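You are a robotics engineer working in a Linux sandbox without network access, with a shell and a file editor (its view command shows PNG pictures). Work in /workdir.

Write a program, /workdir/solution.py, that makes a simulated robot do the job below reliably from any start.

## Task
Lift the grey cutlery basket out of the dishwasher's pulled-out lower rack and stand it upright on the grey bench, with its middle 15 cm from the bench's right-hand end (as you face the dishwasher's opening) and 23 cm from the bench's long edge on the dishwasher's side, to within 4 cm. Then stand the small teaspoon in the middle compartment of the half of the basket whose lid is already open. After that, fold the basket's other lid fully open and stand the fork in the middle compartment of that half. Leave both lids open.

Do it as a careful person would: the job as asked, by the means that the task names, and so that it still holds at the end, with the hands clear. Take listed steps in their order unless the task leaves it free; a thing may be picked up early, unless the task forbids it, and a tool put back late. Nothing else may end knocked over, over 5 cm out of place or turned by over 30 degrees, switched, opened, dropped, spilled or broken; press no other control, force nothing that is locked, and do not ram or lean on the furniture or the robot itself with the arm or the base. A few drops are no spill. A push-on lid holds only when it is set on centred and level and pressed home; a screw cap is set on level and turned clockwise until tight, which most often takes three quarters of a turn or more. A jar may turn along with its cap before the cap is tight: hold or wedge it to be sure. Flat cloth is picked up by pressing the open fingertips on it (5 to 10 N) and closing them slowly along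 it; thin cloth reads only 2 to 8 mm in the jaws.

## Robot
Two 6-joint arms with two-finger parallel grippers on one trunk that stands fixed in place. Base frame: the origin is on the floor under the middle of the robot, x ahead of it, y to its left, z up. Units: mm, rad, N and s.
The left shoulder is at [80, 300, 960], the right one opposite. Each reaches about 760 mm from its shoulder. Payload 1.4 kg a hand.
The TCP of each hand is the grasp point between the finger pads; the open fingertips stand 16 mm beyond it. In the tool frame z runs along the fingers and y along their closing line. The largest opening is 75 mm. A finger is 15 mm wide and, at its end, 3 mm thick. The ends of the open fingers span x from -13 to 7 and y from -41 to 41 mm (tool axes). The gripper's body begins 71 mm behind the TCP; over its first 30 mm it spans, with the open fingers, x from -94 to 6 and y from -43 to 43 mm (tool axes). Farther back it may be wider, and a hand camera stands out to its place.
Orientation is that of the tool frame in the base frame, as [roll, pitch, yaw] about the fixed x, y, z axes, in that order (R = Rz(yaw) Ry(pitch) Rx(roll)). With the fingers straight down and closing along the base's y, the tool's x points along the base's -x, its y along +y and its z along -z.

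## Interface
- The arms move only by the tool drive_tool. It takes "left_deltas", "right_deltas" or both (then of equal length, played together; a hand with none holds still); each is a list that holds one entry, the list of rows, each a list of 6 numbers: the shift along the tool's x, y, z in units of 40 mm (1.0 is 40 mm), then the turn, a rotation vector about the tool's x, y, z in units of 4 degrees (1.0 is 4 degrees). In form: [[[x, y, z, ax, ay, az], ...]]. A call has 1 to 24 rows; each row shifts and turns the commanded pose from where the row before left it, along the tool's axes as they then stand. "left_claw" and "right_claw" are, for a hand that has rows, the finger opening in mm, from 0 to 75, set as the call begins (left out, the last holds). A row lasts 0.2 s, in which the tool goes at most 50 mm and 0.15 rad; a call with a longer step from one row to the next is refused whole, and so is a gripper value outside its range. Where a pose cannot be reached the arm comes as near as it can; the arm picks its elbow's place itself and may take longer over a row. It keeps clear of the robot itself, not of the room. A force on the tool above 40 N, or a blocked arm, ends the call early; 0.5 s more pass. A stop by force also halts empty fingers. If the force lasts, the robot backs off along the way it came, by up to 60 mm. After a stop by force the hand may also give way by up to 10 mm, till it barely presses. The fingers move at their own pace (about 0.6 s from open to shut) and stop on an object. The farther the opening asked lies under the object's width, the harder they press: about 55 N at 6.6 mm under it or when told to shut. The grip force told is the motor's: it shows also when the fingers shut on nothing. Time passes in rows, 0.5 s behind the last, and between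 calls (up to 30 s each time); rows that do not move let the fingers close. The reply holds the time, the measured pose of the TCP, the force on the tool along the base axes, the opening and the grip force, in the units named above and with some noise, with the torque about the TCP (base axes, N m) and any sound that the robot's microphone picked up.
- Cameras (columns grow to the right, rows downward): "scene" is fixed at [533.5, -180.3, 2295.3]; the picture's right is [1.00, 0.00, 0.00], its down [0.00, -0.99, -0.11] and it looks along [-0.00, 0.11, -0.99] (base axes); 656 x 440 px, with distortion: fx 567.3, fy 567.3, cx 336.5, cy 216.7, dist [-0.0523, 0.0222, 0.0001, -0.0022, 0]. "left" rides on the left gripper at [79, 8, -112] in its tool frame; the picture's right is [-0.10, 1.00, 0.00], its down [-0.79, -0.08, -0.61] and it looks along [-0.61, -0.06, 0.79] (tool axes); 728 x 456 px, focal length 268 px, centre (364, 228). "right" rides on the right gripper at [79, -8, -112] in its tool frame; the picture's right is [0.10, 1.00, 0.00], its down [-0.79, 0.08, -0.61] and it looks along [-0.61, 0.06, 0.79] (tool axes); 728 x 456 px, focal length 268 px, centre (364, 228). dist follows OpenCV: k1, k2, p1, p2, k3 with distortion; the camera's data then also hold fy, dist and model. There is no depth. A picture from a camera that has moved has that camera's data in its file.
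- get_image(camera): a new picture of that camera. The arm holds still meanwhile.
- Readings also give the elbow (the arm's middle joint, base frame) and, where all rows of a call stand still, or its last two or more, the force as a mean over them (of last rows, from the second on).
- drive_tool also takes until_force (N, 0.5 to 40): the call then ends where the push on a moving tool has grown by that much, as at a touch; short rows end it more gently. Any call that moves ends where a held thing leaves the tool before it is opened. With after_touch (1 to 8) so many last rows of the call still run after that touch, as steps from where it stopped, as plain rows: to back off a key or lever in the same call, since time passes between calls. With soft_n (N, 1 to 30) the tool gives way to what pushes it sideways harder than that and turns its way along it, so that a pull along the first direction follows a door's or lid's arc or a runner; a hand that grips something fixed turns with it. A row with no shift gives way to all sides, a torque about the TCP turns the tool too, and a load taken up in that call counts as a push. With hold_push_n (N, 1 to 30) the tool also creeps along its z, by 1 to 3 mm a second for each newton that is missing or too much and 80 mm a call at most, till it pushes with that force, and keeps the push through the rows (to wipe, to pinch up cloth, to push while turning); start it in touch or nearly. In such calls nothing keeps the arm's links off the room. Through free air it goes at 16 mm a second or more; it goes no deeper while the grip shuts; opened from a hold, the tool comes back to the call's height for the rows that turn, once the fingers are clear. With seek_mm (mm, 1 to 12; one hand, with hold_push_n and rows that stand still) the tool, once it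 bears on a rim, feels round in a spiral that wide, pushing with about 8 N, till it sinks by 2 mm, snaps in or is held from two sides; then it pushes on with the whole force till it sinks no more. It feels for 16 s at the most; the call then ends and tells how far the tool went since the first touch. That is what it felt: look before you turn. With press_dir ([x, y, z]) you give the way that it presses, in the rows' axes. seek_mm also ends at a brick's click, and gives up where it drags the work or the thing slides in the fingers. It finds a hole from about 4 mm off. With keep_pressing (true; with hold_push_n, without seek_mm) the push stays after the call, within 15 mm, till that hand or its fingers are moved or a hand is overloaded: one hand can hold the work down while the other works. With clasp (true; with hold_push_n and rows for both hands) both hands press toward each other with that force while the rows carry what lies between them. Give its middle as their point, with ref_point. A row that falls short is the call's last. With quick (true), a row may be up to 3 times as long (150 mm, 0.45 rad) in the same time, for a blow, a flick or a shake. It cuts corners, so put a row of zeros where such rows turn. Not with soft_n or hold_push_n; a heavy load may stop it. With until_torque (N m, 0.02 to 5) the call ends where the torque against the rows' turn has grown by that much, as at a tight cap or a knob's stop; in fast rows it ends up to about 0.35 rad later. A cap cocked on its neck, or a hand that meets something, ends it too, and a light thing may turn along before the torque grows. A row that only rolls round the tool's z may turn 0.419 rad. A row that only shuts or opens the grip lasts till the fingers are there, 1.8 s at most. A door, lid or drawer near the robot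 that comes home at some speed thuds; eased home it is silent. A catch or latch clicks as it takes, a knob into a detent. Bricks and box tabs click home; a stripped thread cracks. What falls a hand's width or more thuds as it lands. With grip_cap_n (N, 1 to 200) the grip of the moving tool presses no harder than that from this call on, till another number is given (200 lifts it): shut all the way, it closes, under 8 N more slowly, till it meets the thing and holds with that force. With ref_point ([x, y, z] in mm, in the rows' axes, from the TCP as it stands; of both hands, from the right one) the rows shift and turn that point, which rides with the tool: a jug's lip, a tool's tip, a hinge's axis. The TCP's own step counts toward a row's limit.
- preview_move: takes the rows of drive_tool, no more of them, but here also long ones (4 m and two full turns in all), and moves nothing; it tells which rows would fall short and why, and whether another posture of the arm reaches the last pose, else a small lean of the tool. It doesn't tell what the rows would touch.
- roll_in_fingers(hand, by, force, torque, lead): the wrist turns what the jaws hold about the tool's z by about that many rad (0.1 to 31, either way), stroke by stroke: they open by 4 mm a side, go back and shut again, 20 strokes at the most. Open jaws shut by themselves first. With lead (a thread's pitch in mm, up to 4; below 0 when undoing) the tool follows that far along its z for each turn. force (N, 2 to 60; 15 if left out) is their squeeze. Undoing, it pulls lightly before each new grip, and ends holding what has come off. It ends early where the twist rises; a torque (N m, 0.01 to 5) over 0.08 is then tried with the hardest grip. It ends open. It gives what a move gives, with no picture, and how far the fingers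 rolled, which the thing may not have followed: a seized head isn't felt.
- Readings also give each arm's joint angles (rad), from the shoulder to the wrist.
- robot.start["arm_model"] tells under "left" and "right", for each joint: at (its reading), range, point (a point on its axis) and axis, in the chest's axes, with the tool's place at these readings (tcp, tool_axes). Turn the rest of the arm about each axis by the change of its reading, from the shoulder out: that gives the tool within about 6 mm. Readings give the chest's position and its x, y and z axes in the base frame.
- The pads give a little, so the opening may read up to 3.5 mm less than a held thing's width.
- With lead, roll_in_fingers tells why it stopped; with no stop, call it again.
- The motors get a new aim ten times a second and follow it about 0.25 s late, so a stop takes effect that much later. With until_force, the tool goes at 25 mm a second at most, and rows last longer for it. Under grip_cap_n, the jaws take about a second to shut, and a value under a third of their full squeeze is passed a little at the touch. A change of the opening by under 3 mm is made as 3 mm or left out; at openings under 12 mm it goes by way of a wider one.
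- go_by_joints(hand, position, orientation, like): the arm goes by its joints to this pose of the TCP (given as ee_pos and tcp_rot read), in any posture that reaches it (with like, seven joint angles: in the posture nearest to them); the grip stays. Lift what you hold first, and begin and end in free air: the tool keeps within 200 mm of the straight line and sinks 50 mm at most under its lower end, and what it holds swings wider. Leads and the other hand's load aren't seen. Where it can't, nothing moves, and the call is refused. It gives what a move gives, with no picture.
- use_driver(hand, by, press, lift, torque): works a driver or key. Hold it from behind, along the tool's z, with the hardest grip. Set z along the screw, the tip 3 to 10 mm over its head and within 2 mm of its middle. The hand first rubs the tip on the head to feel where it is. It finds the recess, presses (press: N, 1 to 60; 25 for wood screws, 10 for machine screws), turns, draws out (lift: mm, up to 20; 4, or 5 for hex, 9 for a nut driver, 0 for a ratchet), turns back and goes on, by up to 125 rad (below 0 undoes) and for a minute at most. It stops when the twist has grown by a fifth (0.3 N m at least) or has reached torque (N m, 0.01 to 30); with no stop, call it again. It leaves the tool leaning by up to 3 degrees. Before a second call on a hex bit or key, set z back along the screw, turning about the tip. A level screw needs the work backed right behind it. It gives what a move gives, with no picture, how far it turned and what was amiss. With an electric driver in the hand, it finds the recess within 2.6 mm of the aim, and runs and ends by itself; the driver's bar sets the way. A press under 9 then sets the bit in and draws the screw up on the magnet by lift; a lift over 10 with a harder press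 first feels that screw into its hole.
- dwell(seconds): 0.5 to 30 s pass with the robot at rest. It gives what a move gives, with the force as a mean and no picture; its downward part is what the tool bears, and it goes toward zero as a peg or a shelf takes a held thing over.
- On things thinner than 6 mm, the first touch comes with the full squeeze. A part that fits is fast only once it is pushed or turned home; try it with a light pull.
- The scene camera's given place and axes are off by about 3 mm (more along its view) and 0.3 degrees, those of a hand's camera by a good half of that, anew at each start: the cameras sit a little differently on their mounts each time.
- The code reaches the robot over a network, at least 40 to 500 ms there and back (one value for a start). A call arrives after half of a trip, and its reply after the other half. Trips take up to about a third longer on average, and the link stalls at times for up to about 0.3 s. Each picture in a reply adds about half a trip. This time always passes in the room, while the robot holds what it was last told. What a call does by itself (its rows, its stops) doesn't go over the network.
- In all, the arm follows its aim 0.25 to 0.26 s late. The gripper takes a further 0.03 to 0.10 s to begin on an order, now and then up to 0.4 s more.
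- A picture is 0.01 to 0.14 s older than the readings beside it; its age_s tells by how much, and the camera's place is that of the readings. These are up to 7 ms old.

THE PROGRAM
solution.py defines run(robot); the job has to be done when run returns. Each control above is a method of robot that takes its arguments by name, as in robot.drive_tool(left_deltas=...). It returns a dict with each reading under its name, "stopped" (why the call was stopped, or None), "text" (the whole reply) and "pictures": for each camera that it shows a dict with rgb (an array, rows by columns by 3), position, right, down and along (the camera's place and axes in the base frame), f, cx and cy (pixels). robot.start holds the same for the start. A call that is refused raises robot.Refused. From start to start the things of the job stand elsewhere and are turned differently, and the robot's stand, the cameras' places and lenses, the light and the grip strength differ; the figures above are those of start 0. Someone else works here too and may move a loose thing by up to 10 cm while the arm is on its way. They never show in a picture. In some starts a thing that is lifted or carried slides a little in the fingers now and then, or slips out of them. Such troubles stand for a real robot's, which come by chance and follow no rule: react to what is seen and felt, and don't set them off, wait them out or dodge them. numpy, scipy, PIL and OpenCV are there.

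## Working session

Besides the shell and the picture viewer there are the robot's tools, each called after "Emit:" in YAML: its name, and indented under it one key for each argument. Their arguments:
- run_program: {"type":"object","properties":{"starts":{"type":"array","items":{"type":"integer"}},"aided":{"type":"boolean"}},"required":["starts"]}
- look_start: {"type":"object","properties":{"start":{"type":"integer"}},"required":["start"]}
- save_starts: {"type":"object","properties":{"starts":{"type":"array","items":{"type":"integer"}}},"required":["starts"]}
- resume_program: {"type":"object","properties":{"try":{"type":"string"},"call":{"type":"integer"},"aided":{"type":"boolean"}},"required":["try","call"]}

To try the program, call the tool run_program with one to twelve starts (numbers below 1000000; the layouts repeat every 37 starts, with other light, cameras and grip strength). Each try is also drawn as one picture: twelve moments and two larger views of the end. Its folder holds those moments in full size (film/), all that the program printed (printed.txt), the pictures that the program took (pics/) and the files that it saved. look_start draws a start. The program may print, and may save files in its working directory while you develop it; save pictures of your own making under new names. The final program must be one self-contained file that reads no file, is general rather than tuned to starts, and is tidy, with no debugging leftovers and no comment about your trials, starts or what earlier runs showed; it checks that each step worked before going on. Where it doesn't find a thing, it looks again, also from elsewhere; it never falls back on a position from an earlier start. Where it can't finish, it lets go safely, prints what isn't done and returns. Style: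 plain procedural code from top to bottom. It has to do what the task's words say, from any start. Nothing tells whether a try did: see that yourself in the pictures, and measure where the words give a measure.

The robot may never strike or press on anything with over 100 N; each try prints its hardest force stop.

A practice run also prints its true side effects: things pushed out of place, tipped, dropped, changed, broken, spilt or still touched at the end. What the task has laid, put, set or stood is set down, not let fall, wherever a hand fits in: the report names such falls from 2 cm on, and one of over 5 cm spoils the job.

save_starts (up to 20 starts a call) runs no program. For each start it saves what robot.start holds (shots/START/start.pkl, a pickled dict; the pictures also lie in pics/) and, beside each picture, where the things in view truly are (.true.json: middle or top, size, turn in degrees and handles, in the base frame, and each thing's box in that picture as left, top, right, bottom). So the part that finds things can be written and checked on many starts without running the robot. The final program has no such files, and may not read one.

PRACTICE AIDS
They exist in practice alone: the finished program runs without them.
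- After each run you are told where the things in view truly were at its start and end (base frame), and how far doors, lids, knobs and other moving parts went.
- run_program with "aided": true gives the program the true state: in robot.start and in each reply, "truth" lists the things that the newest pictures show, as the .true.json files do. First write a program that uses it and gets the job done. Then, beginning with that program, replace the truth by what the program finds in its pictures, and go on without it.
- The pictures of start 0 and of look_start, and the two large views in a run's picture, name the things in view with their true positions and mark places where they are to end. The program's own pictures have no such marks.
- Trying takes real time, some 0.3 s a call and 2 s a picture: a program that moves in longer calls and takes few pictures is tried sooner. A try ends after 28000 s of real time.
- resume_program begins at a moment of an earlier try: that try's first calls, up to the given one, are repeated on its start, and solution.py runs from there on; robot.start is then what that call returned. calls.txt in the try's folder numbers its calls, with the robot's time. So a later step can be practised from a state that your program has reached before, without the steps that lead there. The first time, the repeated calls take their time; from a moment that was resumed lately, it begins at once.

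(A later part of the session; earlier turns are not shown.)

```bash
cd /workdir; cat parts/00_head* parts/10_geometry* parts/30_planning*
```

```text
"""Moves the cutlery basket from the dishwasher to the bench and stands the teaspoon and the fork in it.

Lengths are in mm, angles in rad, and a pose is a 4 x 4 matrix in the robot's base frame.
"""
import cv2
import numpy as np
from numpy.linalg import inv, norm
from scipy.optimize import least_squares
from scipy.spatial.transform import Rotation

DEG = np.pi / 180

# The robot.
SIDE = {'left': -1, 'right': 1}
UPPER_ARM, FOREARM, WRIST_LINK, HAND_LINK = 264, np.array([245., 0, 60]), 74, np.array([44, 0, 166.3])
JOINT_LOW = np.array([-2.583, -1.536, 0.035, -1.536, 0.035, -2.059])
JOINT_HIGH = np.array([3.019, 2.059, 3.054, 1.536, 3.107, 2.059])
FRICTION = np.array([0.12, 0.33, 0.3, 0.22, 0.24, 0.27]) * DEG
FINGERTIP = np.array([-3., 0, 16])
EMPTY, ON_EDGE = 0.35, 4  # openings read with nothing in the jaws, and with cutlery that has rolled onto its edge
OFFSET_SPREAD = np.array([0.6, 3, 4, 5, 2, 3]) * DEG
PARKED = np.array([0, -45, 112, 78, 90, 0]) * DEG
AT_WORK = np.array([0, 28, 103, 49, 90, 0]) * DEG

# The furniture.
BENCH_TOP, BENCH_WIDTH = 710, 730
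RACK_FLOOR, RACK_GRIP = 837, np.array([(0, y, 1020) for y in range(-84, 85, 14)])

# The basket, in its own frame: origin under its middle, y along its handle, x toward the half that is shut at first.
BAR_MIDDLE, BAR_BOW, POST = 213.3, 13.5, 106.5
HANDLE = np.array([(0, y, BAR_MIDDLE - BAR_BOW * (y / POST) ** 2) for y in range(-102, 103, 17)])
FROM_ABOVE = [10, 10, 1, 0.01, 0.01, 0.1]  # how far a first guess from the scene camera may be off
HINGE, LID_WIDTH, TAB_END, LID_OPEN = (12, 128), 70, 79, 86 * DEG
BOTH_OPEN = {1: LID_OPEN, -1: LID_OPEN}
LIFT, HOP, SKIM, SAG, DRAW_BACK, LEANS = 200, 45, 12, 30, 40, np.array([0, 3, 6, 8]) * DEG

# The cutlery as it lies, from the handle's end to the head: place along it, half width, height of its edge.
CUTLERY = {
    'teaspoon': np.array([[-70, 2.5, 4], [-67, 4.5, 3.5], [-56, 5, 3], [-40, 4.8, 4], [-10, 3.2, 9], [12, 2.6, 13], [20, 2.8, 11.5],
                          [24, 4.8, 10.5], [30, 11, 9], [38, 14.2, 8.5], [46, 14.7, 8.5], [55, 13.2, 8.5], [63, 9.8, 9], [68, 5.5, 9],
                          [70, 1, 8.5]]),
    'fork': np.array([[-97.5, 2.3, 5], [-94, 6, 4.5], [-80, 6.3, 3], [-50, 6.2, 5.5], [-20, 4.8, 9.5], [5, 3.2, 12], [15, 3.7, 13],
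                      [25, 7, 12], [35, 11, 10], [45, 12.7, 6.5], [60, 13, 2.5], [80, 12.2, 10], [97.5, 10.7, 21]]),
}
END_GRIPS, RELAY_GRIPS = {'teaspoon': [-48], 'fork': [-72, -56]}, {'teaspoon': [-48, -25], 'fork': [-56, -25]}
HALF = {'teaspoon': -1, 'fork': 1}

NO_LOAD = np.zeros((0, 4))
NOW, ARM, WORLD = {}, {}, {}  # the newest readings, each arm's state, and what is known of the room


class Setback(Exception):
    """A step did not go as it should."""


class OutOfReach(Setback):
    """The arm cannot go where it is sent."""


# ---------------------------------------------------------------- geometry and kinematics

def turn(axis, angle):
    """Rotation matrices about the x, y or z axis (0, 1, 2), for one angle or many."""
    c, s = np.cos(angle), np.sin(angle)
    i, j = (axis + 1) % 3, (axis + 2) % 3
    rot = np.zeros(np.shape(angle) + (3, 3))
    rot[..., axis, axis] = 1
    rot[..., i, i], rot[..., i, j], rot[..., j, i], rot[..., j, j] = c, -s, s, c
    return rot


def spin(vector):
    return Rotation.from_rotvec(vector).as_matrix()


def spin_vector(rot):
    return Rotation.from_matrix(rot).as_rotvec()


def unit(v):
    return v / norm(v, axis=-1, keepdims=True)


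def heading(v):
    return np.arctan2(v[1], v[0])


def pose_of(position, rot=np.eye(3)):
    pose = np.zeros(np.broadcast_shapes(np.shape(position)[:-1], rot.shape[:-2]) + (4, 4))
    pose[..., :3, :3], pose[..., :3, 3], pose[..., 3, 3] = rot, position, 1
    return pose


def upright(position, yaw):
    return pose_of(position, turn(2, yaw))


def shifted(pose, shift):
    """The pose moved along the base axes."""
    return pose_of(pose[..., :3, 3] + shift, pose[..., :3, :3])


def backed(poses, distance):
    """Tool poses drawn back along the fingers."""
    return poses @ pose_of([0, 0, -distance])


def raised(poses, heights):
    """Ways straight up from each of the poses."""
    return np.stack([shifted(poses, [0, 0, height]) for height in heights], -3)


def combinations(*values):
    return [grid.ravel() for grid in np.meshgrid(*values, indexing='ij')]


def apply(pose, points):
    return np.asarray(points, float) @ pose[:3, :3].T + pose[:3, 3]


def apply_each(poses, points):
    return points @ poses[:, :3, :3].transpose(0, 2, 1) + poses[:, None, :3, 3]


def pointing(yaw, pitch, roll=0.0):
    """Tool axes with the fingers along yaw and pitched down; at no roll the camera is underneath."""
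    return turn(2, yaw) @ turn(1, pitch + np.pi / 2) @ turn(2, roll)


def between(start, end, step=25.0, turn_step=0.07):
    """Poses along the straight way from start to end, the end included."""
    twist = spin_vector(end[:3, :3] @ start[:3, :3].T)
    shift = end[:3, 3] - start[:3, 3]
    count = int(max(norm(shift) / step, norm(twist) / turn_step)) + 1
    part = np.arange(1, count + 1)[:, None] / count
    return pose_of(start[:3, 3] + part * shift, spin(part * twist) @ start[:3, :3])


def bows(start, end, count, spread):
    """Ways from start to end: the straight one, then ever more bowed ones; spread is for x, y, z and yaw."""
    straight = between(start, end, 20, 0.08)
    swell = np.sin(np.linspace(0, np.pi, len(straight) + 1)[1:])[:, None]
    bow = np.random.default_rng(0).normal(size=(count, 1, 4)) * spread * np.linspace(0, 1, count)[:, None, None] * swell
    return pose_of(straight[:, :3, 3] + bow[..., :3], turn(2, bow[..., 3]) @ straight[:, :3, :3])


def links(hand, q):
    """Tool pose, and the shoulder, elbow, wrist and hand joints, for joint angles of shape (..., 6)."""
    side = SIDE[hand]
    swing = turn(2, side * q[..., 0])
    shoulder = [60, -300 * side, 960] + swing @ [20, 0, 0]
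    elbow = shoulder + swing @ turn(1, q[..., 1]) @ [0, 0, UPPER_ARM]
    wrist = elbow + swing @ turn(1, q[..., 1] + q[..., 2] - np.pi / 2) @ FOREARM
    bend = swing @ turn(1, q[..., 1] + q[..., 2] + q[..., 3] - np.pi / 2)
    knuckle = wrist + bend @ [WRIST_LINK, 0, 0]
    rot = bend @ turn(2, side * (np.pi / 2 - q[..., 4])) @ turn(0, side * q[..., 5]) @ turn(1, np.pi / 2)
    return pose_of(knuckle + rot @ HAND_LINK, rot), shoulder, elbow, wrist, knuckle, bend[..., 2]


def tool_at(hand, q):
    return links(hand, q)[0]


def joints_for(hand, pose):
    """Joint angles for tool poses of shape (..., 4, 4); NaN where the arm is too short."""
    side = SIDE[hand]
    x, y, z = np.moveaxis(pose[..., :3, 3] - pose[..., :3, :3] @ HAND_LINK - [60, -300 * side, 960], -1, 0)
    swing = np.arctan2(y, x)
    rot = turn(2, -swing) @ pose[..., :3, :3] @ turn(1, -np.pi / 2)
    yaw = np.arcsin(np.clip(rot[..., 1, 0], -1, 1))
    pitch = np.arctan2(-rot[..., 2, 0], rot[..., 0, 0])
    rest = turn(2, -yaw) @ turn(1, -pitch) @ rot
    out, up = np.hypot(x, y) - 20 - WRIST_LINK * np.cos(pitch), z + WRIST_LINK * np.sin(pitch)
    lower = norm(FOREARM)
    cos = (out ** 2 + up ** 2 - UPPER_ARM ** 2 - lower ** 2) / (2 * UPPER_ARM * lower)
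    fold = np.arccos(np.where(np.abs(cos) <= 1, cos, np.nan))
    lift = np.arctan2(out, up) - np.arctan2(lower * np.sin(fold), UPPER_ARM + lower * np.cos(fold))
    elbow = fold + np.arctan2(FOREARM[2], FOREARM[0])
    wrist = (pitch - lift - elbow + 1.5 * np.pi) % (2 * np.pi) - np.pi
    roll = np.arctan2(rest[..., 2, 1], rest[..., 1, 1])
    return np.stack([side * swing, lift, elbow, wrist, np.pi / 2 - side * yaw, side * roll], -1)


# ---------------------------------------------------------------- keeping clear of things

def box(pose, xs, ys, zs):
    spans = np.array([xs, ys, zs], float)
    return pose @ pose_of(spans.mean(1)), np.ptp(spans, axis=1) / 2


def supposing(changes, function, *args):
    """What the function would give if the room were so changed."""
    real = dict(WORLD)
    WORLD.update(changes)
    try:
        return function(*args)
    finally:
        WORLD.update(real)


def obstacles(hand, skip=()):
    """Boxes round all that this hand's arm must not meet, but for the named things."""
    base = np.eye(4)
    things = {'robot': [box(base, (-80, 162), (-432, 432), (793, 856)), box(base, (-40, 40), (-40, 40), (856, 2000))]
              + [box(base, (12, 108), (y - 48, y + 48), (856, 925)) for y in (-300, 300)]}
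    for beside in set(SIDE) - {hand}:
        tool, shoulder, elbow, wrist = links(beside, read_joints(beside) + ARM[beside]['offset'])[:4]
        things['arm', beside] = [box(tool, (-100, 100), (-62, 62), (-240, 16))]
        for a, b in ((shoulder, elbow), (elbow, wrist)):
            along = turn(2, heading(b - a)) @ turn(1, np.arccos(unit(b - a)[2]))
            things['arm', beside].append(box(pose_of(a, along), (-60, 60), (-45, 45), (-45, norm(b - a) + 45)))
    if 'bench' in WORLD:
        washer = WORLD['washer']
        things['bench'] = [box(WORLD['bench'], (0, 1700), (0, BENCH_WIDTH), (-100, 0))]
        things['washer'] = [box(washer, (-300, 300), (-500, 138), (BENCH_TOP, 790)), box(washer, (-275, 275), (-500, 110), (790, 835)),
                            box(washer, (-305, 305), (-1100, -478), (0, 1650)), box(washer, (-95, 95), (-15, 12), (950, 1032))]
        things['rack'] = [box(washer, (-260, 260), (-500, 8), (835, 980))]
    if 'basket' in WORLD:
        basket = WORLD['basket']
        things['basket'] = [box(basket, (-3, 3), (-113, 113), (0, 120)), box(basket, (-13, 13), (-113, 113), (120, 131))]
        things['bar'] = [box(basket, (-10, 10), (-45, 45), (205, 219))]
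        for half in (1, -1):
            things['basket'] += [box(basket, (half * 76, half * 81), (-113, 113), (0, 128)),
                                 box(basket, (-81, 81), (half * 28, half * 113), (0, 90)),
                                 box(basket, (-81, 81), (half * 108, half * 113), (90, 128)),
                                 box(basket, (-10, 10), (half * 100, half * 113), (128, 207))]
            things['bar'].append(box(basket, (-10, 10), (half * 45, half * 100), (196, 216)))
            lid = hinge(basket, half, WORLD['lids'][half])
            things['basket'] += [box(lid, (0, LID_WIDTH), (-99, 99), (-3, 3)), box(lid, (LID_WIDTH, TAB_END), (-20, 20), (-3, 3))]
    for name, pose in WORLD['lying'].items():
        things[name] = [box(pose, CUTLERY[name][[0, -1], 0], (-14, 14), (0, CUTLERY[name][:, 2].max()))]
    for name, half in WORLD['standing'].items():
        things[name] = [box(WORLD['basket'], (half * 10, half * 110), (-60, 60), (90, np.ptp(CUTLERY[name][:, 0])))]
    boxes = [one for name, group in things.items() if name not in skip for one in group]
    return inv(np.array([pose for pose, _ in boxes])), np.array([size for _, size in boxes])


def around_basket(hand, *more):
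    return obstacles(hand, skip=('basket', 'bar', *WORLD['standing'], *more))


def hand_balls(claw):
    """Balls (x, y, z, radius) in the tool frame that stand for the hand; those of the fingertips come first."""
    fin = [(5, 14), (-8, 14), (5, 5), (-15, 5), (5, -5), (-25, -5), (5, -15), (-35, -15), (5, -25), (-20, -25), (-46, -25),
           (5, -35), (-57, -35), (5, -45), (-30, -45), (-72, -45), (4, -55), (-20, -55), (-45, -55), (-70, -55), (-91, -55)]
    balls = [(x, side * (claw / 2 + 2 + face * 0.3 * (14 - z)), z, 2) for x, z in fin for side in (1, -1) for face in (0, 1)]
    balls += [(x, y, -73, 12) for x in (-6, -32, -58, -84) for y in (-34, -11, 11, 34)]
    balls += [(-44, 0, z, 31) for z in (-105, -135, -165)]
    return np.array(balls + [(x, 0, -112, 12) for x in (0, 20, 40, 60)] + [(87, 0, -114, 22)], float)


def balls_of(name):
    """Balls on the basket's walls and floor or along a piece's edge, in its own frame."""
    if name in CUTLERY:
        return np.array([(*point, 1.5) for point in outline_of(name)[0][::3]])
    ring = [(x, y) for x in (-76, 76) for y in (-108, -54, 0, 54, 108)] + [(x, y) for x in (-25, 25) for y in (-108, 108)]
    floor = [(x, y, 5, 5) for x in (-25, 25) for y in (-54, 0, 54)]
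    return np.array([(x, y, z, 5) for x, y in ring for z in (5, 70, 123)] + floor, float)


def carried(name, grip):
    """A thing's balls as seen from the tool that grips it so."""
    balls = balls_of(name)
    return np.c_[apply(inv(grip), balls[:, :3]), balls[:, 3]]


def arm_balls(hand, q, claw, load):
    """Centres and radii of balls round the hand, its load and the arm, for joint angles of shape (n, 6)."""
    tool, shoulder, elbow, wrist, knuckle, motor = links(hand, q)
    local = np.vstack([hand_balls(claw), load])
    centres = apply_each(tool, local[:, :3])
    limbs = [(knuckle + 70 * motor, 38), (wrist + 50 * motor, 35), (wrist, 42), (elbow, 55), ((shoulder + elbow) / 2, 40)]
    limbs += [(elbow + part * (wrist - elbow), 38) for part in (0.2, 0.4, 0.6, 0.8)]
    return np.concatenate([centres, np.stack([c for c, _ in limbs], 1)], 1), np.r_[local[:, 3], [r for _, r in limbs]]


def box_distance(boxes, points):
    """Signed distance from each point to the nearest box."""
    flat, nearest = points.reshape(-1, 3).T.astype(np.float32), np.inf
    for inverse, size in zip(*map(np.float32, boxes)):
        over = np.abs(inverse[:3, :3] @ flat + inverse[:3, 3:]) - size[:, None]
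        nearest = np.minimum(nearest, np.sqrt(np.square(np.maximum(over, 0)).sum(0)) + np.minimum(over.max(0), 0))
    return nearest.reshape(points.shape[:-1])


def room_to_stand(name, poses):
    """The room round a thing in each of these poses on the bench, toward other things and toward the bench's edges."""
    balls = balls_of(name)
    points = apply_each(poses, balls[:, :3])
    boxes = around_basket(None, 'bench') if name == 'basket' else obstacles(None, skip=('bench', name))
    return np.minimum(box_distance(boxes, points) - balls[:, 3], within_bench(points)).min(1)


def clearance(hand, q, boxes, claw, load=NO_LOAD, tips=True):
    """The room that the arm has at each set of joint angles, toward the boxes and toward its own links."""
    centres, radii = arm_balls(hand, q + ARM[hand]['offset'], claw, load)
    gaps = (box_distance(boxes, centres) - radii)[:, 0 if tips else 16:].min(1)
    shoulder, elbow, wrist = links(hand, q + ARM[hand]['offset'])[1:4]
    outlying = np.r_[0, len(hand_balls(claw)) - 1 + np.arange(len(load) + 1)]
    for a, b in ((shoulder - [0, 0, 60], elbow), (elbow, wrist)):
        offset, limb = centres[:, outlying] - a[:, None], (b - a)[:, None]
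        part = np.clip((offset * limb).sum(2) / np.square(limb).sum(2), 0, 1)[..., None]
        gaps = np.minimum(gaps, (norm(offset - part * limb, axis=2) - radii[outlying] - 35).min(1))
    outward = np.sum((links(hand, q)[4] - shoulder) * turn(2, SIDE[hand] * q[:, 0])[:, :, 0], 1)
    return np.minimum(gaps, outward - 10)


def joint_room(q):
    """How far the nearest joint is from its limit, or the elbow from being straight."""
    return np.nan_to_num(np.minimum(np.minimum(q - JOINT_LOW, JOINT_HIGH - q).min(-1), q[..., 2] - 0.42), nan=-1)


def ease(hand, poses, boxes, claw, load=NO_LOAD, tips=True):
    """A mark in mm for each of n ways through k tool poses, shape (n, k, 4, 4); above zero it can be done."""
    q = joints_to_reach(hand, poses)
    spare_reach = np.nan_to_num(516 * (1 - np.cos(q[..., 2] / 2 - 0.12)))
    marks = np.minimum(200 * (joint_room(q) - 1.5 * DEG), 1.3 * spare_reach - 3).min(1)
    able = marks > -5
    if able.any():
        gaps = clearance(hand, q[able].reshape(-1, 6), boxes, claw, load, tips)
        marks[able] = np.minimum(marks[able], gaps.reshape(able.sum(), -1).min(1))
    return marks - 50 * ~able


def whim(count):
    """Random additions to marks, which grow with each setback so that a choice that failed is not made for ever."""
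    return np.random.default_rng(WORLD['setbacks']).normal(size=count) * min(2 * WORLD['setbacks'], 6)


def search(rate, low, high, spread, count, rounds):
    """The mark and the poses of the best try between the bounds; each round scatters new tries round the best ones.

    rate is given the tries and whether they are the first, and gives their worth, their marks and their poses.
    """
    random = np.random.default_rng(0)
    tries = random.uniform(low, high, (count, len(low)))
    for done in range(rounds + 1):
        worth, marks, poses = rate(tries, done == 0)
        best = np.argsort(-worth)[:8]
        scatter = random.normal(size=(12, 8, len(low))) * np.linspace(0, 0.8 ** done, 12)[:, None, None] * spread
        tries = np.clip(tries[best] + scatter, low, high).reshape(-1, len(low))
    return marks[best[0]], poses[best[0]]


def joint_way(start, end, step):
    """Joint angles from start to end, the end included, so close that the tool moves by about step between them."""
    count = int(np.abs(end - start) @ [400, 350, 300, 200, 150, 60] / step) + 1
    return np.linspace(start, end, count + 1)[1:]


def route(hand, start, goal):
    """Sets of joint angles that lead to the goal through free air, or None."""
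    boxes, claw, load = obstacles(hand), ARM[hand]['claw'], ARM[hand]['load']
    ends, widening = np.array([start, goal]), 50 / (1 + WORLD['setbacks'] / 2)
    end_gaps = clearance(hand, ends, boxes, claw, load)
    random, trees = np.random.default_rng(WORLD['setbacks']), ([[start]], [[goal]])

    def free(a, b, room=30):
        q = joint_way(a, b, 6)[::-1]
        needed = np.minimum(room, (end_gaps - 3 + widening * norm(q[:, None] - ends, axis=2)).min(1))
        checked = np.flatnonzero((np.arange(len(q)) % 4 == 0) | (needed < 20))
        return all((clearance(hand, q[part], boxes, claw, load) > needed[part]).all() for part in (checked[k::4] for k in range(4)) if len(part))

    def straightened(way):
        if len(way) < 3:
            return way
        skip = next(k for k in range(len(way) - 1, 0, -1) if k == 1 or free(way[0], way[k]))
        return way[:1] + straightened(way[skip:])

    def tightened(way):
        way = np.concatenate([way[:1]] + [[(a + b) / 2, b] for a, b in zip(way, way[1:])])
        for k in list(range(1, len(way) - 1)) * 25:
            via = way[k] + ((way[k - 1] + way[k + 1]) / 2 - way[k]) * (random.random(6) < 0.6) * random.uniform(0.5, 1.3)
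            if free(way[k - 1], via, 42) and free(via, way[k + 1], 42):
                way[k] = via
        return list(way[1:])

    if free(start, goal):
        return [goal]
    for k in range(800):
        own, opposite = trees[k % 2], trees[1 - k % 2]
        way = own[-1 if random.random() < 0.5 else random.integers(len(own))]
        vias = np.clip(way[-1] + random.normal(size=(16, 6)) * random.uniform(0.05, 0.35), JOINT_LOW + 3 * DEG, JOINT_HIGH - 3 * DEG)
        worth = np.minimum(clearance(hand, vias, boxes, claw, load), 70) - 30 * norm(vias - opposite[0][0], axis=1)
        via = vias[np.argmax(worth - 1000 * (joint_room(vias) < 0))]
        if free(way[-1], via):
            own.append(way + [via])
            for onward in (opposite[0], min(opposite, key=lambda other_way: norm(other_way[-1] - via))):
                if free(via, onward[-1]):
                    return tightened(straightened((own[-1] + onward[::-1])[::1 - 2 * (k % 2)]))
    return None
```

```bash
cd /workdir; cat parts/40_motion* parts/45_looking*
```

```text
# ---------------------------------------------------------------- moving

def read_pose(hand):
    return pose_of(NOW[hand + '_ee_pos'], Rotation.from_euler('xyz', NOW[hand + '_tcp_rot']).as_matrix())


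def read_joints(hand):
    q = joints_for(hand, read_pose(hand))
    return q if np.isfinite(q).all() else np.delete(NOW[hand + '_joint angles'], 2)


def true_tool(hand, q):
    return tool_at(hand, q + ARM[hand]['offset'])


def joints_to_reach(hand, poses):
    return joints_for(hand, poses) - ARM[hand]['offset']


def tool_now(hand):
    return true_tool(hand, read_joints(hand))


def tool_aimed(hand):
    return true_tool(hand, ARM[hand]['aim'])


def rest_where_it_is(hand):
    ARM[hand].update(sent=read_pose(hand), aim=read_joints(hand), bias=np.zeros(6), lean=np.zeros(6))


def drive(hand, way, claw=None, **options):
    """Plays sets of joint angles as rows, with allowances for sag and friction."""
    arm = ARM[hand]
    if claw is not None:
        arm['claw'], options[hand + '_claw'] = claw, float(claw)
    rows = []
    for q in way:
        arm['lean'] = np.where(np.abs(q - arm['aim']) > 0.001, np.sign(q - arm['aim']), arm['lean'])
        command = np.clip(q + arm['bias'] + FRICTION * arm['lean'], JOINT_LOW + 0.002, JOINT_HIGH - 0.002)
        for pose in between(arm['sent'], tool_at(hand, command), 45, 0.14):
            move = inv(arm['sent']) @ pose
            rows.append(np.r_[move[:3, 3] / 40, spin_vector(move[:3, :3]) / (4 * DEG)].tolist())
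            arm['sent'] = pose
        arm['aim'] = q
    for first in range(0, len(rows), 24):
        NOW.update(WORLD['robot'].drive_tool(**{hand + '_deltas': [rows[first:first + 24]]}, **options))
        if NOW['stopped'] or 'out of reach' in NOW['text']:
            rest_where_it_is(hand)
            arm['trail'] += list(way[:norm(way - arm['aim'], axis=1).argmin()])
            if NOW['stopped']:
                raise Setback('the %s arm was %s' % (hand, NOW['stopped']))
            raise OutOfReach('the %s arm falls short' % hand)
    arm['trail'] += list(way)


def apart(first, second, lever):
    """How far two poses differ; a turn counts as much as it moves the lever's end."""
    miss = inv(first) @ second
    return max(norm(miss[:3, 3]), lever * norm(spin_vector(miss[:3, :3])))


def settle(hand, within):
    """Leads the soft arm on till its readings are at the aim, unless it presses on something."""
    arm = ARM[hand]
    for _ in range(4):
        if apart(tool_aimed(hand), tool_now(hand), 100) < within or norm(NOW[hand + '_force']) > 22:
            return
        error = arm['aim'] - read_joints(hand)
        arm['lean'] = np.where(np.abs(error) > 0.0015, np.sign(error), arm['lean'])
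        arm['bias'] = np.clip(arm['bias'] + 0.9 * error, -0.1, 0.1)
        drive(hand, [arm['aim']])


def glide(hand, poses, step=25.0, within=2.0, claw=None):
    """Moves the tool in straight lines through the poses."""
    stops = [tool_aimed(hand)] + list(np.reshape(poses, (-1, 4, 4)))
    way = joints_to_reach(hand, np.concatenate([between(a, b, step) for a, b in zip(stops, stops[1:])]))
    if not np.isfinite(way).all() or (way < JOINT_LOW - 0.03).any() or (way > JOINT_HIGH + 0.03).any():
        raise OutOfReach('the %s arm cannot follow the line' % hand)
    drive(hand, way, claw)
    if within:
        settle(hand, within)


def travel(hand, goal, within=3.0, claw=None):
    """Goes through free air to a tool pose or to a set of joint angles."""
    goal = goal if np.ndim(goal) == 1 else joints_to_reach(hand, goal)
    vias = route(hand, ARM[hand]['aim'], goal) if np.isfinite(goal).all() else None
    if vias is None:
        raise Setback('the %s arm finds no free way' % hand)
    stops = [ARM[hand]['aim']] + vias
    if not ARM[hand]['holds']:
        ARM[hand]['trail'] = stops[:1]
    drive(hand, np.concatenate([joint_way(a, b, 55) for a, b in zip(stops, stops[1:])]), claw)
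    if apart(ARM[hand]['sent'], read_pose(hand), 400) > 18:
        rest_where_it_is(hand)
        raise Setback('the %s arm has not come where it was sent' % hand)
    if within:
        settle(hand, within)


def set_claw(hand, claw, **options):
    drive(hand, [ARM[hand]['aim']] * 3, claw, **options)
    return NOW[hand + '_opening']


def park(hand):
    parked = PARKED - [WORLD['aside'], 0, 0, 0, 0, 0]
    if np.abs(ARM[hand]['aim'] - parked).max() > 0.02:
        travel(hand, parked, within=None)
        ARM[hand]['trail'] = []


def lag(hand):
    """How far the tool stays above its aim."""
    return tool_now(hand)[2, 3] - tool_aimed(hand)[2, 3]


def sink_to_touch(hand, most, expected=np.inf, firmly=5.0):
    """Lowers the hand till it no longer follows its aim and a push from below is felt.

    At first, and well above the height at which the tool is expected to stop, it may be only friction that holds it.
    """
    likely, force = min(tool_now(hand)[2, 3] - 4, expected + 7), NOW[hand + '_force'][2]
    for _ in range(int(most / 4)):
        before = lag(hand)
        glide(hand, shifted(tool_aimed(hand), [0, 0, -4]), within=None)
        felt = tool_now(hand)[2, 3] < likely and NOW[hand + '_force'][2] > 2.6
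        if lag(hand) > (min(max(firmly, before + 2.6), 3 * firmly + 1) if felt else 18) or NOW[hand + '_force'][2] > force + 15:
            return
    raise Setback('the %s hand meets nothing below it' % hand)


def check_grip(hand, name, fresh=False):
    """Gives the step up if the jaws are not as wide as the thing.

    Freshly taken cutlery that has rolled onto its edge is put up with only after several setbacks.
    """
    least, most = (8, 26) if name == 'basket' else (ON_EDGE if fresh and WORLD['setbacks'] < 5 else EMPTY, 18)
    if not least < NOW[hand + '_opening'] < most:
        raise Setback('the %s hand does not hold the %s: it is %.1f mm open' % (hand, name, NOW[hand + '_opening']))


def note_hold(hand, name, grip):
    """Notes what the hand holds, and how: grip is the tool's pose in the thing's frame."""
    ARM[hand].update(holds=name, grip=grip, load=carried(name, grip))


def take_hold(hand, name, grip):
    set_claw(hand, 0)
    check_grip(hand, name, fresh=True)
    note_hold(hand, name, grip)
    ARM[hand].update(approach=ARM[hand]['trail'], trail=[ARM[hand]['aim']])


def let_go(hand, claw):
    """Stops pressing, then opens the hand."""
    ARM[hand].update(aim=read_joints(hand), lean=np.zeros(6))
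    drive(hand, [ARM[hand]['aim']] * 2)
    ARM[hand].update(holds=None, load=NO_LOAD, trail=[])
    set_claw(hand, claw)


def held_pose(hand):
    return tool_now(hand) @ inv(ARM[hand]['grip'])


def retrace(hand, keep):
    """Takes the arm back along its trail, of which so many places are kept; it joins the trail where that first came near."""
    trail = ARM[hand]['trail']
    if keep < len(trail):
        away = np.array([apart(tool_at(hand, q), read_pose(hand), 100) for q in trail[keep:]])
        drive(hand, trail[keep - 1:keep + np.argmax(away < away.min() + 10)][::-1])
        ARM[hand]['trail'] = trail[:keep]


def come_free(hand):
    """Puts back what the hand still holds, and draws the hand back till it has room."""
    arm, stopped = ARM[hand], NOW.get('stopped')
    if arm['holds'] and set_claw(hand, 0) > EMPTY:
        heights = tool_at(hand, np.array(arm['trail']))[:, 2, 3]
        retrace(hand, np.argmax(heights >= min(heights[0] + 35, heights.max())) + 1)
        sink_to_touch(hand, 90, heights[0])
        let_go(hand, 45)
        arm['trail'] = arm['approach']
    arm.update(holds=None, load=NO_LOAD)
    if arm['claw'] == 0 and NOW[hand + '_opening'] > EMPTY:
        set_claw(hand, 45)
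    if arm['trail']:
        trail = np.array(arm['trail'] + [arm['aim']])
        gaps = clearance(hand, trail, obstacles(hand), max(arm['claw'], 28))
        if gaps[-1] < 10 and arm['claw'] < 28:
            set_claw(hand, 28)
        away = norm(tool_at(hand, trail)[:, :3, 3] - read_pose(hand)[:3, 3], axis=1) >= 30 * bool(stopped)
        roomy = np.flatnonzero(away & (gaps > 25))
        retrace(hand, roomy[-1] + 1 if len(roomy) else gaps.argmax() + 1)
    arm['trail'] = []


def other(hand):
    return 'left' if hand == 'right' else 'right'
# ---------------------------------------------------------------- looking

def calibrate(hand):
    """Fits the offsets of the arm's joints to all that its camera has seen of the room's edges."""
    arm = ARM[hand]
    q, seen, weight = (np.array(column) for column in zip(*arm['sightings']))

    def misfit(offset):
        twist = spin_vector(seen @ tool_at(hand, q + offset)[:, :3, :3].transpose(0, 2, 1))
        stray = tool_at(hand, AT_WORK + offset)[:3, 3] - tool_at(hand, AT_WORK)[:3, 3]
        return np.r_[(weight @ twist[..., None]).ravel(), offset / OFFSET_SPREAD, stray / 6]
    arm['offset'] = least_squares(misfit, arm['offset'], loss='soft_l1', f_scale=1.5).x


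def look(hand):
    """A picture from the hand's camera; it also improves the arm's calibration, unless the arm is loaded."""
    arm = ARM[hand]
    cam = camera_of(WORLD['robot'].get_image(camera=hand), hand)
    read = cam['pose'] @ inv(arm['mount'])
    q = joints_for(hand, read)
    hide_hand(cam, read, NOW[hand + '_opening'])
    cam['pose'] = true_tool(hand, q) @ arm['mount']
    if not len(arm['load']):
        twist, doubt = camera_twist(cam, room_yaws())
        weight = inv(np.linalg.cholesky(doubt + np.eye(3) * (0.25 * DEG) ** 2))
        arm['sightings'].append((q, spin(twist) @ true_tool(hand, q)[:3, :3], weight))
        calibrate(hand)
    cam['pose'] = true_tool(hand, q) @ arm['mount']
    return cam


def room_yaws():
    return [heading(WORLD[name][:, 0]) for name in ('washer', 'bench')]


def look_from(hand, eye, points, near):
    """Takes a picture of the points from about the given place, in a posture not far from the near one."""
    mount, random, count = ARM[hand]['mount'], np.random.default_rng(len(ARM[hand]['sightings'])), 6000
    eyes = eye + random.normal(size=(count, 3)) * random.uniform(10, 90, (count, 1))
    way = unit(points.mean(0) - eyes)
    rot = pointing(heading(way.T), -np.arcsin(way[:, 2]), random.uniform(-np.pi, np.pi, count)) @ turn(1, random.uniform(0.1, 0.4, count))
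    poses = pose_of(eyes - rot @ mount[:3, 3], rot)
    x, y, z = np.moveaxis((points - eyes[:, None]) @ rot @ mount[:3, :3], -1, 0)
    outside = np.maximum(np.maximum(np.abs(x / z) - 1.1, np.abs(y / z + 0.47) - 0.3), 0).max(1)
    q = joints_to_reach(hand, poses)
    cost = np.nan_to_num(norm(eyes - eye, axis=1) / 50 + norm(q - near, axis=1) + 50 * outside) + 100 * (joint_room(q) < 4 * DEG)
    likely = np.argsort(cost)[:500]
    room = ease(hand, poses[likely, None], obstacles(hand), ARM[hand]['claw'], ARM[hand]['load'])
    if room.max() < 15:
        raise Setback('the %s arm finds no place to look from' % hand)
    travel(hand, poses[likely[np.argmin(cost[likely] + np.maximum(35 - room, 0) / 6 + 100 * (room < 15))]], within=None)
    return look(hand)


def scene_picture():
    cam = camera_of(WORLD['robot'].get_image(camera='scene'), 'scene')
    cam['pose'] = WORLD.setdefault('scene camera', cam['pose'])
    return cam


def look_from_above():
    """A picture from the scene camera, with both arms out of the way."""
    for hand in SIDE:
        park(hand)
    return scene_picture()


def survey():
    """Finds the dishwasher, the bench and the basket, and squares the scene camera with them."""
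    for _ in range(3):
        cam = look_from_above()
        for squared in (False, True):
            found = find_dishwasher(cam)
            bench = find_bench(cam, found[0]) if found else None
            if bench is None:
                break
            WORLD.update(washer=found[0], basket=found[1], bench=bench)
            if squared:
                return
            cam['pose'][:3, :3] = spin(camera_twist(cam, room_yaws())[0]) @ cam['pose'][:3, :3]
    raise Setback('the dishwasher, the basket or the bench is not in sight')


def spot_basket(cam):
    """Takes the basket's place from the scene camera's picture; tells whether it showed it."""
    for floor in (BENCH_TOP, RACK_FLOOR):
        for handle in teal_bars(cam, HANDLE, floor):
            basket = fit_basket(cam, facing(handle, 0, WORLD['basket'][:3, 0]), FROM_ABOVE) if floor_under(handle[:3, 3]) == floor else None
            if basket is not None:
                WORLD['basket'] = upright(basket[:3, 3], heading(basket[:, 0]))
                return True
    return False


def floor_under(place):
    """The height at which a basket would stand at the place: in the lower rack or on the open bench, else None."""
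    x, y, _ = apply(inv(WORLD['washer']), place)
    if abs(x) < 300 and y < 138:
        return RACK_FLOOR if -400 < y < -40 else None
    return BENCH_TOP if within_bench(place) > 0 else None


def find_basket():
    """Finds the basket from above, in the rack or on the bench; if it does not show, the arms are parked differently."""
    for _ in range(4):
        if spot_basket(look_from_above()):
            return
        WORLD['aside'] = 65 * DEG - WORLD['aside']
    raise Setback('the basket is not to be seen standing anywhere')


def note_basket(cam, trust=1.0):
    """Takes the basket's pose from a hand's picture; tells whether it showed the basket about where it should be.

    Of a small change, only the trusted part is taken over.
    """
    found = fit_basket(cam, WORLD['basket'], [14, 14, 10, 0.004, 0.004, 0.02])
    print('basket seen', None if found is None else (found - WORLD['basket'])[:3, 3], np.array(getattr(fit_basket, 'info', [0])[:3]) * [100, 100, 1])  #D
    if found is None or norm((found - WORLD['basket'])[:2, 3]) > 35:
        return False
    change = (found - WORLD['basket'])[:3, 3]
    WORLD['basket'] = shifted(found, (trust - 1) * change * (norm(change) < 20))
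    return True


def handle_in_view(hand, poses):
    """Whether the hand's camera has most of the basket's handle broadside before it from each of the tool poses."""
    basket = inv(poses @ ARM[hand]['mount']) @ WORLD['basket']
    points = apply_each(basket, HANDLE)
    x, y, z = np.moveaxis(points, -1, 0)
    broadside = np.abs(np.sum(unit(points[:, 6]) * basket[:, :3, 1], 1)) < 0.7
    return broadside & (((np.abs(x) < 1.25 * z) & (-0.78 * z < y) & (y < -0.05 * z)).mean(1) > 0.68)


def confirm_basket(cam, trust=1.0):
    """Like note_basket; where the basket is not in its place, sees from above where it is, and gives the step up."""
    if not note_basket(cam, trust):
        spot_basket(scene_picture())
        raise Setback('the %s hand does not see the basket where it was' % cam['name'])


def measure_basket(hand, pose, half=None):
    """Measures the basket from the side of one half, with the camera of a hand that is bound for the pose; gives the picture."""
    half = half or np.sign(apply(inv(WORLD['basket']), links(hand, AT_WORK)[1])[0])
    points = [(x, y, z) for x, z in ((0, 215), (half * 75, 128)) for y in (-115, 115)]
    eye = np.array([(200, 0, 300), (240, 50, 260), (180, -50, 370)])[WORLD['setbacks'] % 3] * [half, 1, 1]
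    cam = look_from(hand, apply(WORLD['basket'], eye), apply(WORLD['basket'], points), joints_to_reach(hand, pose))
    confirm_basket(cam)
    return cam


def measure_lid(hand, pose, half):
    """Like measure_basket; notes and gives the angle of that half's lid."""
    cam = measure_basket(hand, pose, half)
    angle, fit = lid_angle(cam, WORLD['basket'], half)
    print('lid', half, angle / DEG, fit)  #D
    if fit < 0.3:
        raise Setback('the lid is not to be seen clearly')
    WORLD['lids'][half] = min(angle, LID_OPEN)
    return angle


def find_piece(name):
    """Looks for the piece on the bench, first from above, then from nearby with a hand's camera; tells whether it is there."""
    def leads(finds, least):
        known = [pose[:3, 3] for kind, pose in WORLD['lying'].items() if kind != name]
        return [pose[:3, 3] for merit, kind, pose in sorted(finds, key=lambda find: -find[0] - 0.2 * (find[1] == name))
                if merit > least and all(norm(pose[:3, 3] - place) > 35 for place in known)]

    places, tried = leads(find_cutlery(look_from_above(), np.array([330, 0]), 520, 0.1), 0.11)[:3], []
    places += list(apply(WORLD['bench'], [(x, y, 0) for y in (450, 620, 260, 80) for x in (90, 320)]))
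    while places and len(tried) < 16:
        place = places.pop(0)
        if sum(norm(place - before) < 40 for before in tried) > 1:
            continue
        tried.append(place)
        hand = 'left' if place[1] > -60 else 'right'
        park(other(hand))
        square = place + np.array([(-115, 0, 0), (115, 0, 0), (0, -115, 0), (0, 115, 0)])
        try:
            finds = find_cutlery(look_from(hand, place + [0, 0, 300], square, AT_WORK), place, 200, 6)
        except Setback:
            continue
        seen = {kind: pose for merit, kind, pose in finds[::-1] if merit > 0.26}
        WORLD['lying'].update({kind: pose for kind, pose in seen.items() if kind == name or kind in missing_pieces()})
        print('find', name, place, [(kind, round(merit, 2), pose[:2, 3].round()) for merit, kind, pose in finds if merit > 0.08])  #D
        if name in seen:
            return True
        places = leads(finds, 0.2)[:1] + places + leads(finds, 0.11)[:1]
    return False


def missing_pieces():
    return [name for name in CUTLERY if name not in WORLD['lying'] and name not in WORLD['standing']]


def find_missing_pieces():
    for name in CUTLERY:
        if name in missing_pieces():
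            find_piece(name)
```

```bash
cd /workdir; cat parts/50_basket* parts/55_lids*
```

```text
# ---------------------------------------------------------------- the basket

def basket_goal():
    return apply(WORLD['bench'], [150, 230, 0])


def bar_grips():
    """Tool poses in the basket's frame that pinch the bar from above and below, coming over the shut lid."""
    skew, roll = combinations(np.arange(-60, 61, 5) * DEG, [np.pi / 2, -np.pi / 2])
    grips = backed(pose_of([0, 0, BAR_MIDDLE], pointing(np.pi + skew, 0, roll)), 7)
    balls = hand_balls(45)[16:]
    gaps = box_distance(obstacles(None, skip=('bar',)), apply_each(WORLD['basket'] @ grips, balls[:, :3])) - balls[:, 3]
    if gaps.min(1).max() < 3:
        raise Setback('the handle of the basket cannot be reached')
    return grips[gaps.min(1) >= 3]


def top_grips():
    """Tool poses in the basket's frame that pinch the sides of the bar from above, beside the lids' tabs."""
    y, slope, roll = combinations([-35, 35], np.arange(50, 131, 10) * DEG, [0, np.pi])
    return pose_of(np.c_[0 * y, y, 205 + 0 * y], pointing(np.pi / 2, slope, roll)) @ pose_of(-FINGERTIP)


def top_marks(stands):
    """Marks for holding the basket from above, by stand, hand and grip."""
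    poses = (stands[:, None] @ top_grips()).reshape(-1, 4, 4)
    ways = np.stack([poses, backed(poses, 50)], 1)
    marks = np.stack([ease(hand, ways, around_basket(hand), 50).reshape(len(stands), -1) for hand in SIDE], 1)
    return np.minimum(marks, 30) - 15 * np.abs(top_grips()[:, 1, 2])


def leaning(stands, lean):
    return stands @ pose_of([0, 0, 0], turn(1, -lean))


def righting(stands):
    """How the handle moves when a basket that leans in these poses comes down flat."""
    return (turn(2, heading(stands[..., :3, 0].T).T) - stands[..., :3, :3]) @ [81, 0, BAR_MIDDLE]


def hold_marks(stands, grips, leans=LEANS):
    """Marks for holding the basket where it stands, by stand, hand, grip and how far it leans away from the hand."""
    leant = leaning(stands[:, None, None], leans)
    poses = leant @ grips[:, None]
    ways = np.stack([shifted(backed(poses, DRAW_BACK), righting(leant)), poses, shifted(poses, [0, 0, 170])], 3).reshape(-1, 3, 4, 4)
    marks = np.stack([ease(hand, ways, around_basket(hand), 45).reshape(len(stands), len(grips), -1) for hand in SIDE], 1)
    return np.minimum(marks, 30) - 6 * np.abs(grips[:, None, 1, 2]) - 60 * leans


def stands_at_goal():
    """For each way the basket may face, its roomiest pose at the goal, and that room."""
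    yaws = heading(WORLD['washer'][:, 0]) + np.arange(0, 360, 5) * DEG
    yaw, dx, dy = combinations(yaws, np.arange(-30, 31, 4), np.arange(-30, 31, 4))
    stands = upright(basket_goal() + np.c_[dx, dy, 0 * dx], yaw)
    room = np.minimum(room_to_stand('basket', stands), 1.2 * (36 - np.hypot(dx, dy))).reshape(len(yaws), -1)
    return stands.reshape(len(yaws), -1, 4, 4)[range(len(yaws)), room.argmax(1)], room.max(1)


def prospects(stand):
    """A mark for how well the rest of the job can be done with the basket standing so."""
    shut, opened = {'basket': stand}, {'basket': stand, 'lids': BOTH_OPEN}
    standing = [max(supposing(opened, plan_standing, hand, name, end_grips(name)[0])[0] for hand in SIDE) for name in CUTLERY]
    return min(supposing(shut, plan_lid, 1)[0], 2.5 * min(standing))


def plan_stand():
    """The basket's pose at the goal that leaves the most room for setting it down and for the rest of the job."""
    grips = bar_grips()
    stands, room = stands_at_goal()
    here, there = hold_marks(WORLD['basket'][None], grips, LEANS[:1]), hold_marks(stands, grips)
    worth = np.minimum(room, np.maximum(np.minimum(here, there).max((1, 2, 3)), 0) + 10)
    judged = []
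    while worth.argmax() not in judged:
        judged.append(worth.argmax())
        worth[judged[-1]] = min(worth.max(), prospects(stands[judged[-1]]))
    print('stand', stands[worth.argmax()][:3, 3], heading(stands[worth.argmax()][:, 0]) / DEG, 'worth', worth.max(), room[worth.argmax()], len(judged))  #D
    return stands[worth.argmax()]


def level_way(hand, start, stand, grip):
    """Tool poses that carry the basket level from the start to above the stand on the roomiest of many bows, or None."""
    ways = bows(start, shifted(stand @ grip, [0, 0, start[2, 3] - BENCH_TOP - BAR_MIDDLE]), 400, [105, 105, 45, 0.6])
    marks = ease(hand, ways[:, ::-3], around_basket(hand), 14, carried('basket', shifted(grip, [0, 0, SAG])))
    return ways[np.argmax(np.minimum(marks, 35) - np.linspace(0, 8, len(ways)))] if marks.max() > 4 else None


def plan_carry():
    """The hand, the grip and the basket's pose for setting it down: at its stand, or where it can be taken on from above."""
    grips, direct = bar_grips(), WORLD['stand'][None]
    here = hold_marks(WORLD['basket'][None], grips, LEANS[:1])
    x, y, yaw = combinations(np.arange(100, 520, 40), np.arange(130, 620, 40), np.arange(0, 360, 20) * DEG)
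    others = WORLD['bench'] @ upright(np.c_[x, y, 0 * x], yaw)
    others = others[supposing({'lying': {}}, room_to_stand, 'basket', others) > 20]
    onward = np.minimum(top_marks(others), top_marks(direct)).max((1, 2))
    for stands, most in ((direct, np.array([30])), (others, onward)):
        marks = np.minimum(np.minimum(here, hold_marks(stands, grips)), most[:, None, None, None])
        cost = np.array([apart(stand, WORLD['stand'], 150) / 10 for stand in stands]) + 15 * (room_to_stand('basket', stands) < 20)
        worth = marks - cost[:, None, None, None] - 1000 * (marks < 0)
        for place in zip(*np.unravel_index(np.argsort(-worth, axis=None)[:12], marks.shape)):
            hand, grip, stand = list(SIDE)[place[1]], grips[place[2]], leaning(stands[place[0]], LEANS[place[3]])
            if marks[place] > 0 and level_way(hand, shifted(WORLD['basket'] @ grip, [0, 0, LIFT]), stand, grip) is not None:
                print('carry', hand, grip[:3, 2] * 57, grip[2, 1], LEANS[place[3]] / DEG, stand[:3, 3], heading(stand[:, 0]) / DEG, marks[place])  #D
                return hand, grip, stand
    raise Setback('there is no way to bring the basket to its place')


def take_basket(hand, grip):
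    """Grips the basket by its handle and lifts it."""
    if measure_lid(hand, WORLD['basket'] @ grip, 1) > LID_OPEN / 2:
        raise Setback('a lid stands in the way of the handle')
    viewpoint = WORLD['basket'] @ grip @ pose_of([55, 0, -80])
    if ease(hand, viewpoint[None, None], obstacles(hand), 75)[0] > 15:
        travel(hand, viewpoint, claw=75)
        confirm_basket(look(hand))
    travel(hand, backed(WORLD['basket'] @ grip, 45), claw=45)
    glide(hand, backed(WORLD['basket'] @ grip, 25), within=1.5)
    glide(hand, WORLD['basket'] @ grip, step=10, within=1.5)
    take_hold(hand, 'basket', grip)
    glide(hand, shifted(tool_aimed(hand), [0, 0, LIFT]), step=12, within=None)
    show(hand, 'lifted')  #D
    check_grip(hand, 'basket')


def sight_held_basket(hand):
    """Sees from above where the basket hangs, and notes that as the hand's grip on it."""
    check_grip(hand, 'basket')
    held = held_pose(hand)
    seen = fit_basket(scene_picture(), held, [15, 15, 2, 0.01, 0.01, 0.1])
    if seen is not None:
        miss = (seen - held)[:3] @ [0, 0, BAR_MIDDLE, 1] * [1, 1, 0]
        print('held miss', miss, (heading(seen[:, 0]) - heading(held[:, 0])) / DEG)  #D
        twist = turn(2, heading(seen[:, 0]) - heading(held[:, 0]))
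        note_hold(hand, 'basket', inv(pose_of(held[:3, 3] + miss, twist @ held[:3, :3])) @ tool_now(hand))


def set_basket_down(hand, stand):
    """Carries the basket to the stand, lowers it there and draws the hand back."""
    way = level_way(hand, tool_aimed(hand), stand, ARM[hand]['grip'])
    if way is None:
        raise Setback('there is no room to carry the basket')
    glide(hand, way, step=20, within=None)
    for height in (205, 190, 130, 75, 30):
        sag = lag(hand)
        glide(hand, shifted(stand @ ARM[hand]['grip'], [0, 0, height - sag]), step=15, within=None)
        show(hand, 'foot miss %s' % (held_pose(hand) - stand)[:3, 3])  #D
        if lag(hand) > max(sag, 0) + 12:
            raise Setback('the basket meets something on its way down')
        if height in (205, 130):
            sight_held_basket(hand)
    sink_to_touch(hand, 100, firmly=1.5)
    show(hand, 'touch')  #D
    if held_pose(hand)[2, 3] > BENCH_TOP + 35:
        raise Setback('the basket rests on something other than the bench')
    WORLD['basket'] = upright(stand[:3, 3], heading(stand[:, 0]))
    glide(hand, shifted(tool_aimed(hand), righting(stand)), step=4, within=None)
    show(hand, 'righted')  #D
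    let_go(hand, 36)
    show(hand, 'let go')  #D
    glide(hand, backed(tool_aimed(hand), DRAW_BACK), step=12, within=None)


def plan_shift():
    """The hand, the top grip and the basket's poses for bringing it low over the bench to its stand, or part of the way.

    The last stretch only skims the bench. The farther the basket is carried, the more room it needs where it is set down.
    """
    spread = min(apart(WORLD['basket'], WORLD['stand'], 150) / 200, 1) * np.array([70, 70, 0, 0.4])
    ways, plans = bows(WORLD['basket'], WORLD['stand'], 500, spread), []
    steps = np.arange(ways.shape[1])
    hops, needed = np.interp(steps[::-1], [4, 7], [SKIM, HOP])[:, None] * [0, 0, 1], np.interp(steps, [5, 9], [-3, 15])
    room = room_to_stand('basket', shifted(ways, hops).reshape(-1, 4, 4)).reshape(len(ways), -1)
    roomy = np.minimum(room, 20).mean(1) + np.minimum(room.min(1), 20) - np.linspace(0, 6, len(ways))
    for k in np.argsort(-roomy)[:8]:
        so_far = np.minimum.accumulate(top_marks(np.concatenate([[WORLD['basket']], ways[k]])))[1:]
        marks = np.minimum(so_far, 100 * (room_to_stand('basket', ways[k]) - needed)[:, None, None])
        worth = marks + whim(marks.shape) + roomy[k] + 25 * steps[:, None, None] - 2000 * (marks < 0)
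        last, side, grip = np.unravel_index(worth.argmax(), worth.shape)
        plans.append((worth.max(), marks[last, side, grip], list(SIDE)[side], top_grips()[grip], shifted(ways[k], hops)[:last + 1]))
    _, mark, hand, grip, way = max(plans, key=lambda plan: plan[0])
    print('shift', len(way), len(ways[0]), mark, hand, apply(grip, FINGERTIP), grip[:3, 2], 'room', room.min(1).max(), way[-1][:3, 3])  #D
    if mark < 0:
        raise Setback('there is no way to bring the basket to its place')
    return hand, grip, way


def shift_basket():
    """Takes the basket by its handle from above and brings it toward its stand."""
    hand, grip, way = plan_shift()
    from_above = WORLD['basket']
    measure_basket(hand, backed(from_above @ grip, 45))
    way, floor = shifted(way, (WORLD['basket'] - from_above)[:3, 3]), WORLD['basket'][2, 3]
    stand = shifted(way[-1], [0, 0, floor - way[-1][2, 3]])
    travel(hand, backed(WORLD['basket'] @ grip, 50), claw=50)
    glide(hand, backed(WORLD['basket'] @ grip, 28), step=12, within=1.5)
    glide(hand, WORLD['basket'] @ grip, step=8, within=None)
    show(hand, 'at bar')  #D
    if lag(hand) > 7:
        raise Setback('the %s hand does not come round the handle' % hand)
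    take_hold(hand, 'basket', grip)
    show(hand, 'holds')  #D
    glide(hand, shifted(tool_aimed(hand), [0, 0, way[0][2, 3] - floor]), step=8)
    show(hand, 'hop')  #D
    for part in np.array_split(way, 1 + len(way) // 6):
        glide(hand, part @ grip, step=12, within=None)
        show(hand, 'carried')  #D
        if apart(tool_aimed(hand), tool_now(hand), 100) > 20:
            raise Setback('the basket meets something on its way')
        settle(hand, 3)
    check_grip(hand, 'basket')
    glide(hand, shifted(stand @ grip, [0, 0, SKIM]), step=8, within=None)
    sink_to_touch(hand, 60, firmly=1.5)
    show(hand, 'touch %.1f' % (held_pose(hand)[2, 3] - floor))  #D
    if held_pose(hand)[2, 3] > floor + 10 + 0.6 * len(way):
        raise Setback('the basket rests on something other than the bench')
    WORLD['basket'] = stand
    let_go(hand, 45)
    glide(hand, backed(tool_aimed(hand), 50), step=12, within=None)


def place_basket():
    """Sees to it that the basket stands at its goal."""
    for _ in range(6):
        find_basket()
        print('basket off by', (WORLD['basket'][:3, 3] - basket_goal()))  #D
        if WORLD['basket'][2, 3] > BENCH_TOP + 40:
            WORLD['stand'] = supposing({'lying': {}}, plan_stand)
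            if WORLD['setbacks']:
                find_missing_pieces()
            hand, grip, stand = plan_carry()
            for name in list(WORLD['lying']):
                make_room(name, upright(stand[:3, 3], heading(stand[:, 0])))
            take_basket(hand, grip)
            set_basket_down(hand, stand)
        elif apart(WORLD['basket'], WORLD['stand'], 110) > 15 + 5 * WORLD['setbacks'] or norm((WORLD['basket'][:3, 3] - basket_goal())[:2]) > 35:
            shift_basket()
        else:
            return
    raise Setback('the basket does not stand at its place')
# ---------------------------------------------------------------- the lids

def plan_sweep(hand, half):
    """The mark and the tool poses of the best way for the hand's shut fingers to come under the lid's tab and sweep it open."""
    basket, start = WORLD['basket'], WORLD['lids'][half]
    tips = [apply(hinge(basket, half, start), [[TAB_END + 22, 0, -26], [TAB_END - 5, 0, -24], [TAB_END - 5, 0, 8]])]
    tips += [apply(hinge(basket, half, angle), [[LID_WIDTH + 1, 0, 0]]) for angle in np.linspace(min(start + 0.3, LID_OPEN), LID_OPEN, 6)]
    tips += [apply(hinge(basket, half, LID_OPEN), [[TAB_END, 0, -45]])]
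    around, close = around_basket(hand), supposing({'lids': BOTH_OPEN}, obstacles, hand)

    def rate(tries, _):
        skew, pitch, roll = tries.T
        rot = basket[:3, :3] @ pointing(np.pi * (half > 0) + skew, pitch, roll)
        ways = pose_of(np.vstack(tips) - (rot @ FINGERTIP)[:, None], rot[:, None])
        marks = ease(hand, ways[:, [0, 1, 5, -2, -1]], around, 0)
        able = marks > -15
        if able.any():
            marks[able] = np.minimum(marks[able], 4 * ease(hand, ways[able][:, [1, 3, 5, -2]], close, 0, tips=False))
        worth = np.minimum(marks, 30) - 30 * pitch - 8 * np.maximum(np.cos(roll), 0) - 15 * np.abs(skew) + 10 * np.minimum(marks - 8, 0)
        return worth, marks - 4 * np.abs(skew) - 100 * (marks < 0), ways

    return search(rate, [-1.25, 0, -3.5], [1.25, 0.6, 3.5], [0.12, 0.08, 0.2], 2000, 4)


def plan_lid(half):
    """The mark, the tool poses and the hand for opening the lid."""
    return max(((*plan_sweep(hand, half), hand) for hand in SIDE), key=lambda option: option[0])


def open_lid(half):
    """Sees to it that the lid of the half stands fully open."""
    for _ in range(3):
        place_basket()
        _, way, hand = plan_lid(half)
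        if measure_lid(hand, way[-1], half) > LID_OPEN - 7 * DEG:
            return
        mark, way, sweeper = plan_lid(half)
        print('lid plan', mark, sweeper, (inv(WORLD['basket']) @ way[0])[:3, 2] * 57)  #D
        if mark < -20:
            raise Setback('the lid is out of reach')
        if sweeper == hand:
            set_claw(hand, 0)
            travel(hand, way[0], within=1.5)
            glide(hand, way[1], step=8, within=1.5)
            glide(hand, way[2:-1], step=6, within=None)
            show(hand, 'swept')  #D
            WORLD['lids'][half] = LID_OPEN
            glide(hand, way[-1], step=12, within=None)
    raise Setback('the lid is not fully open')
```

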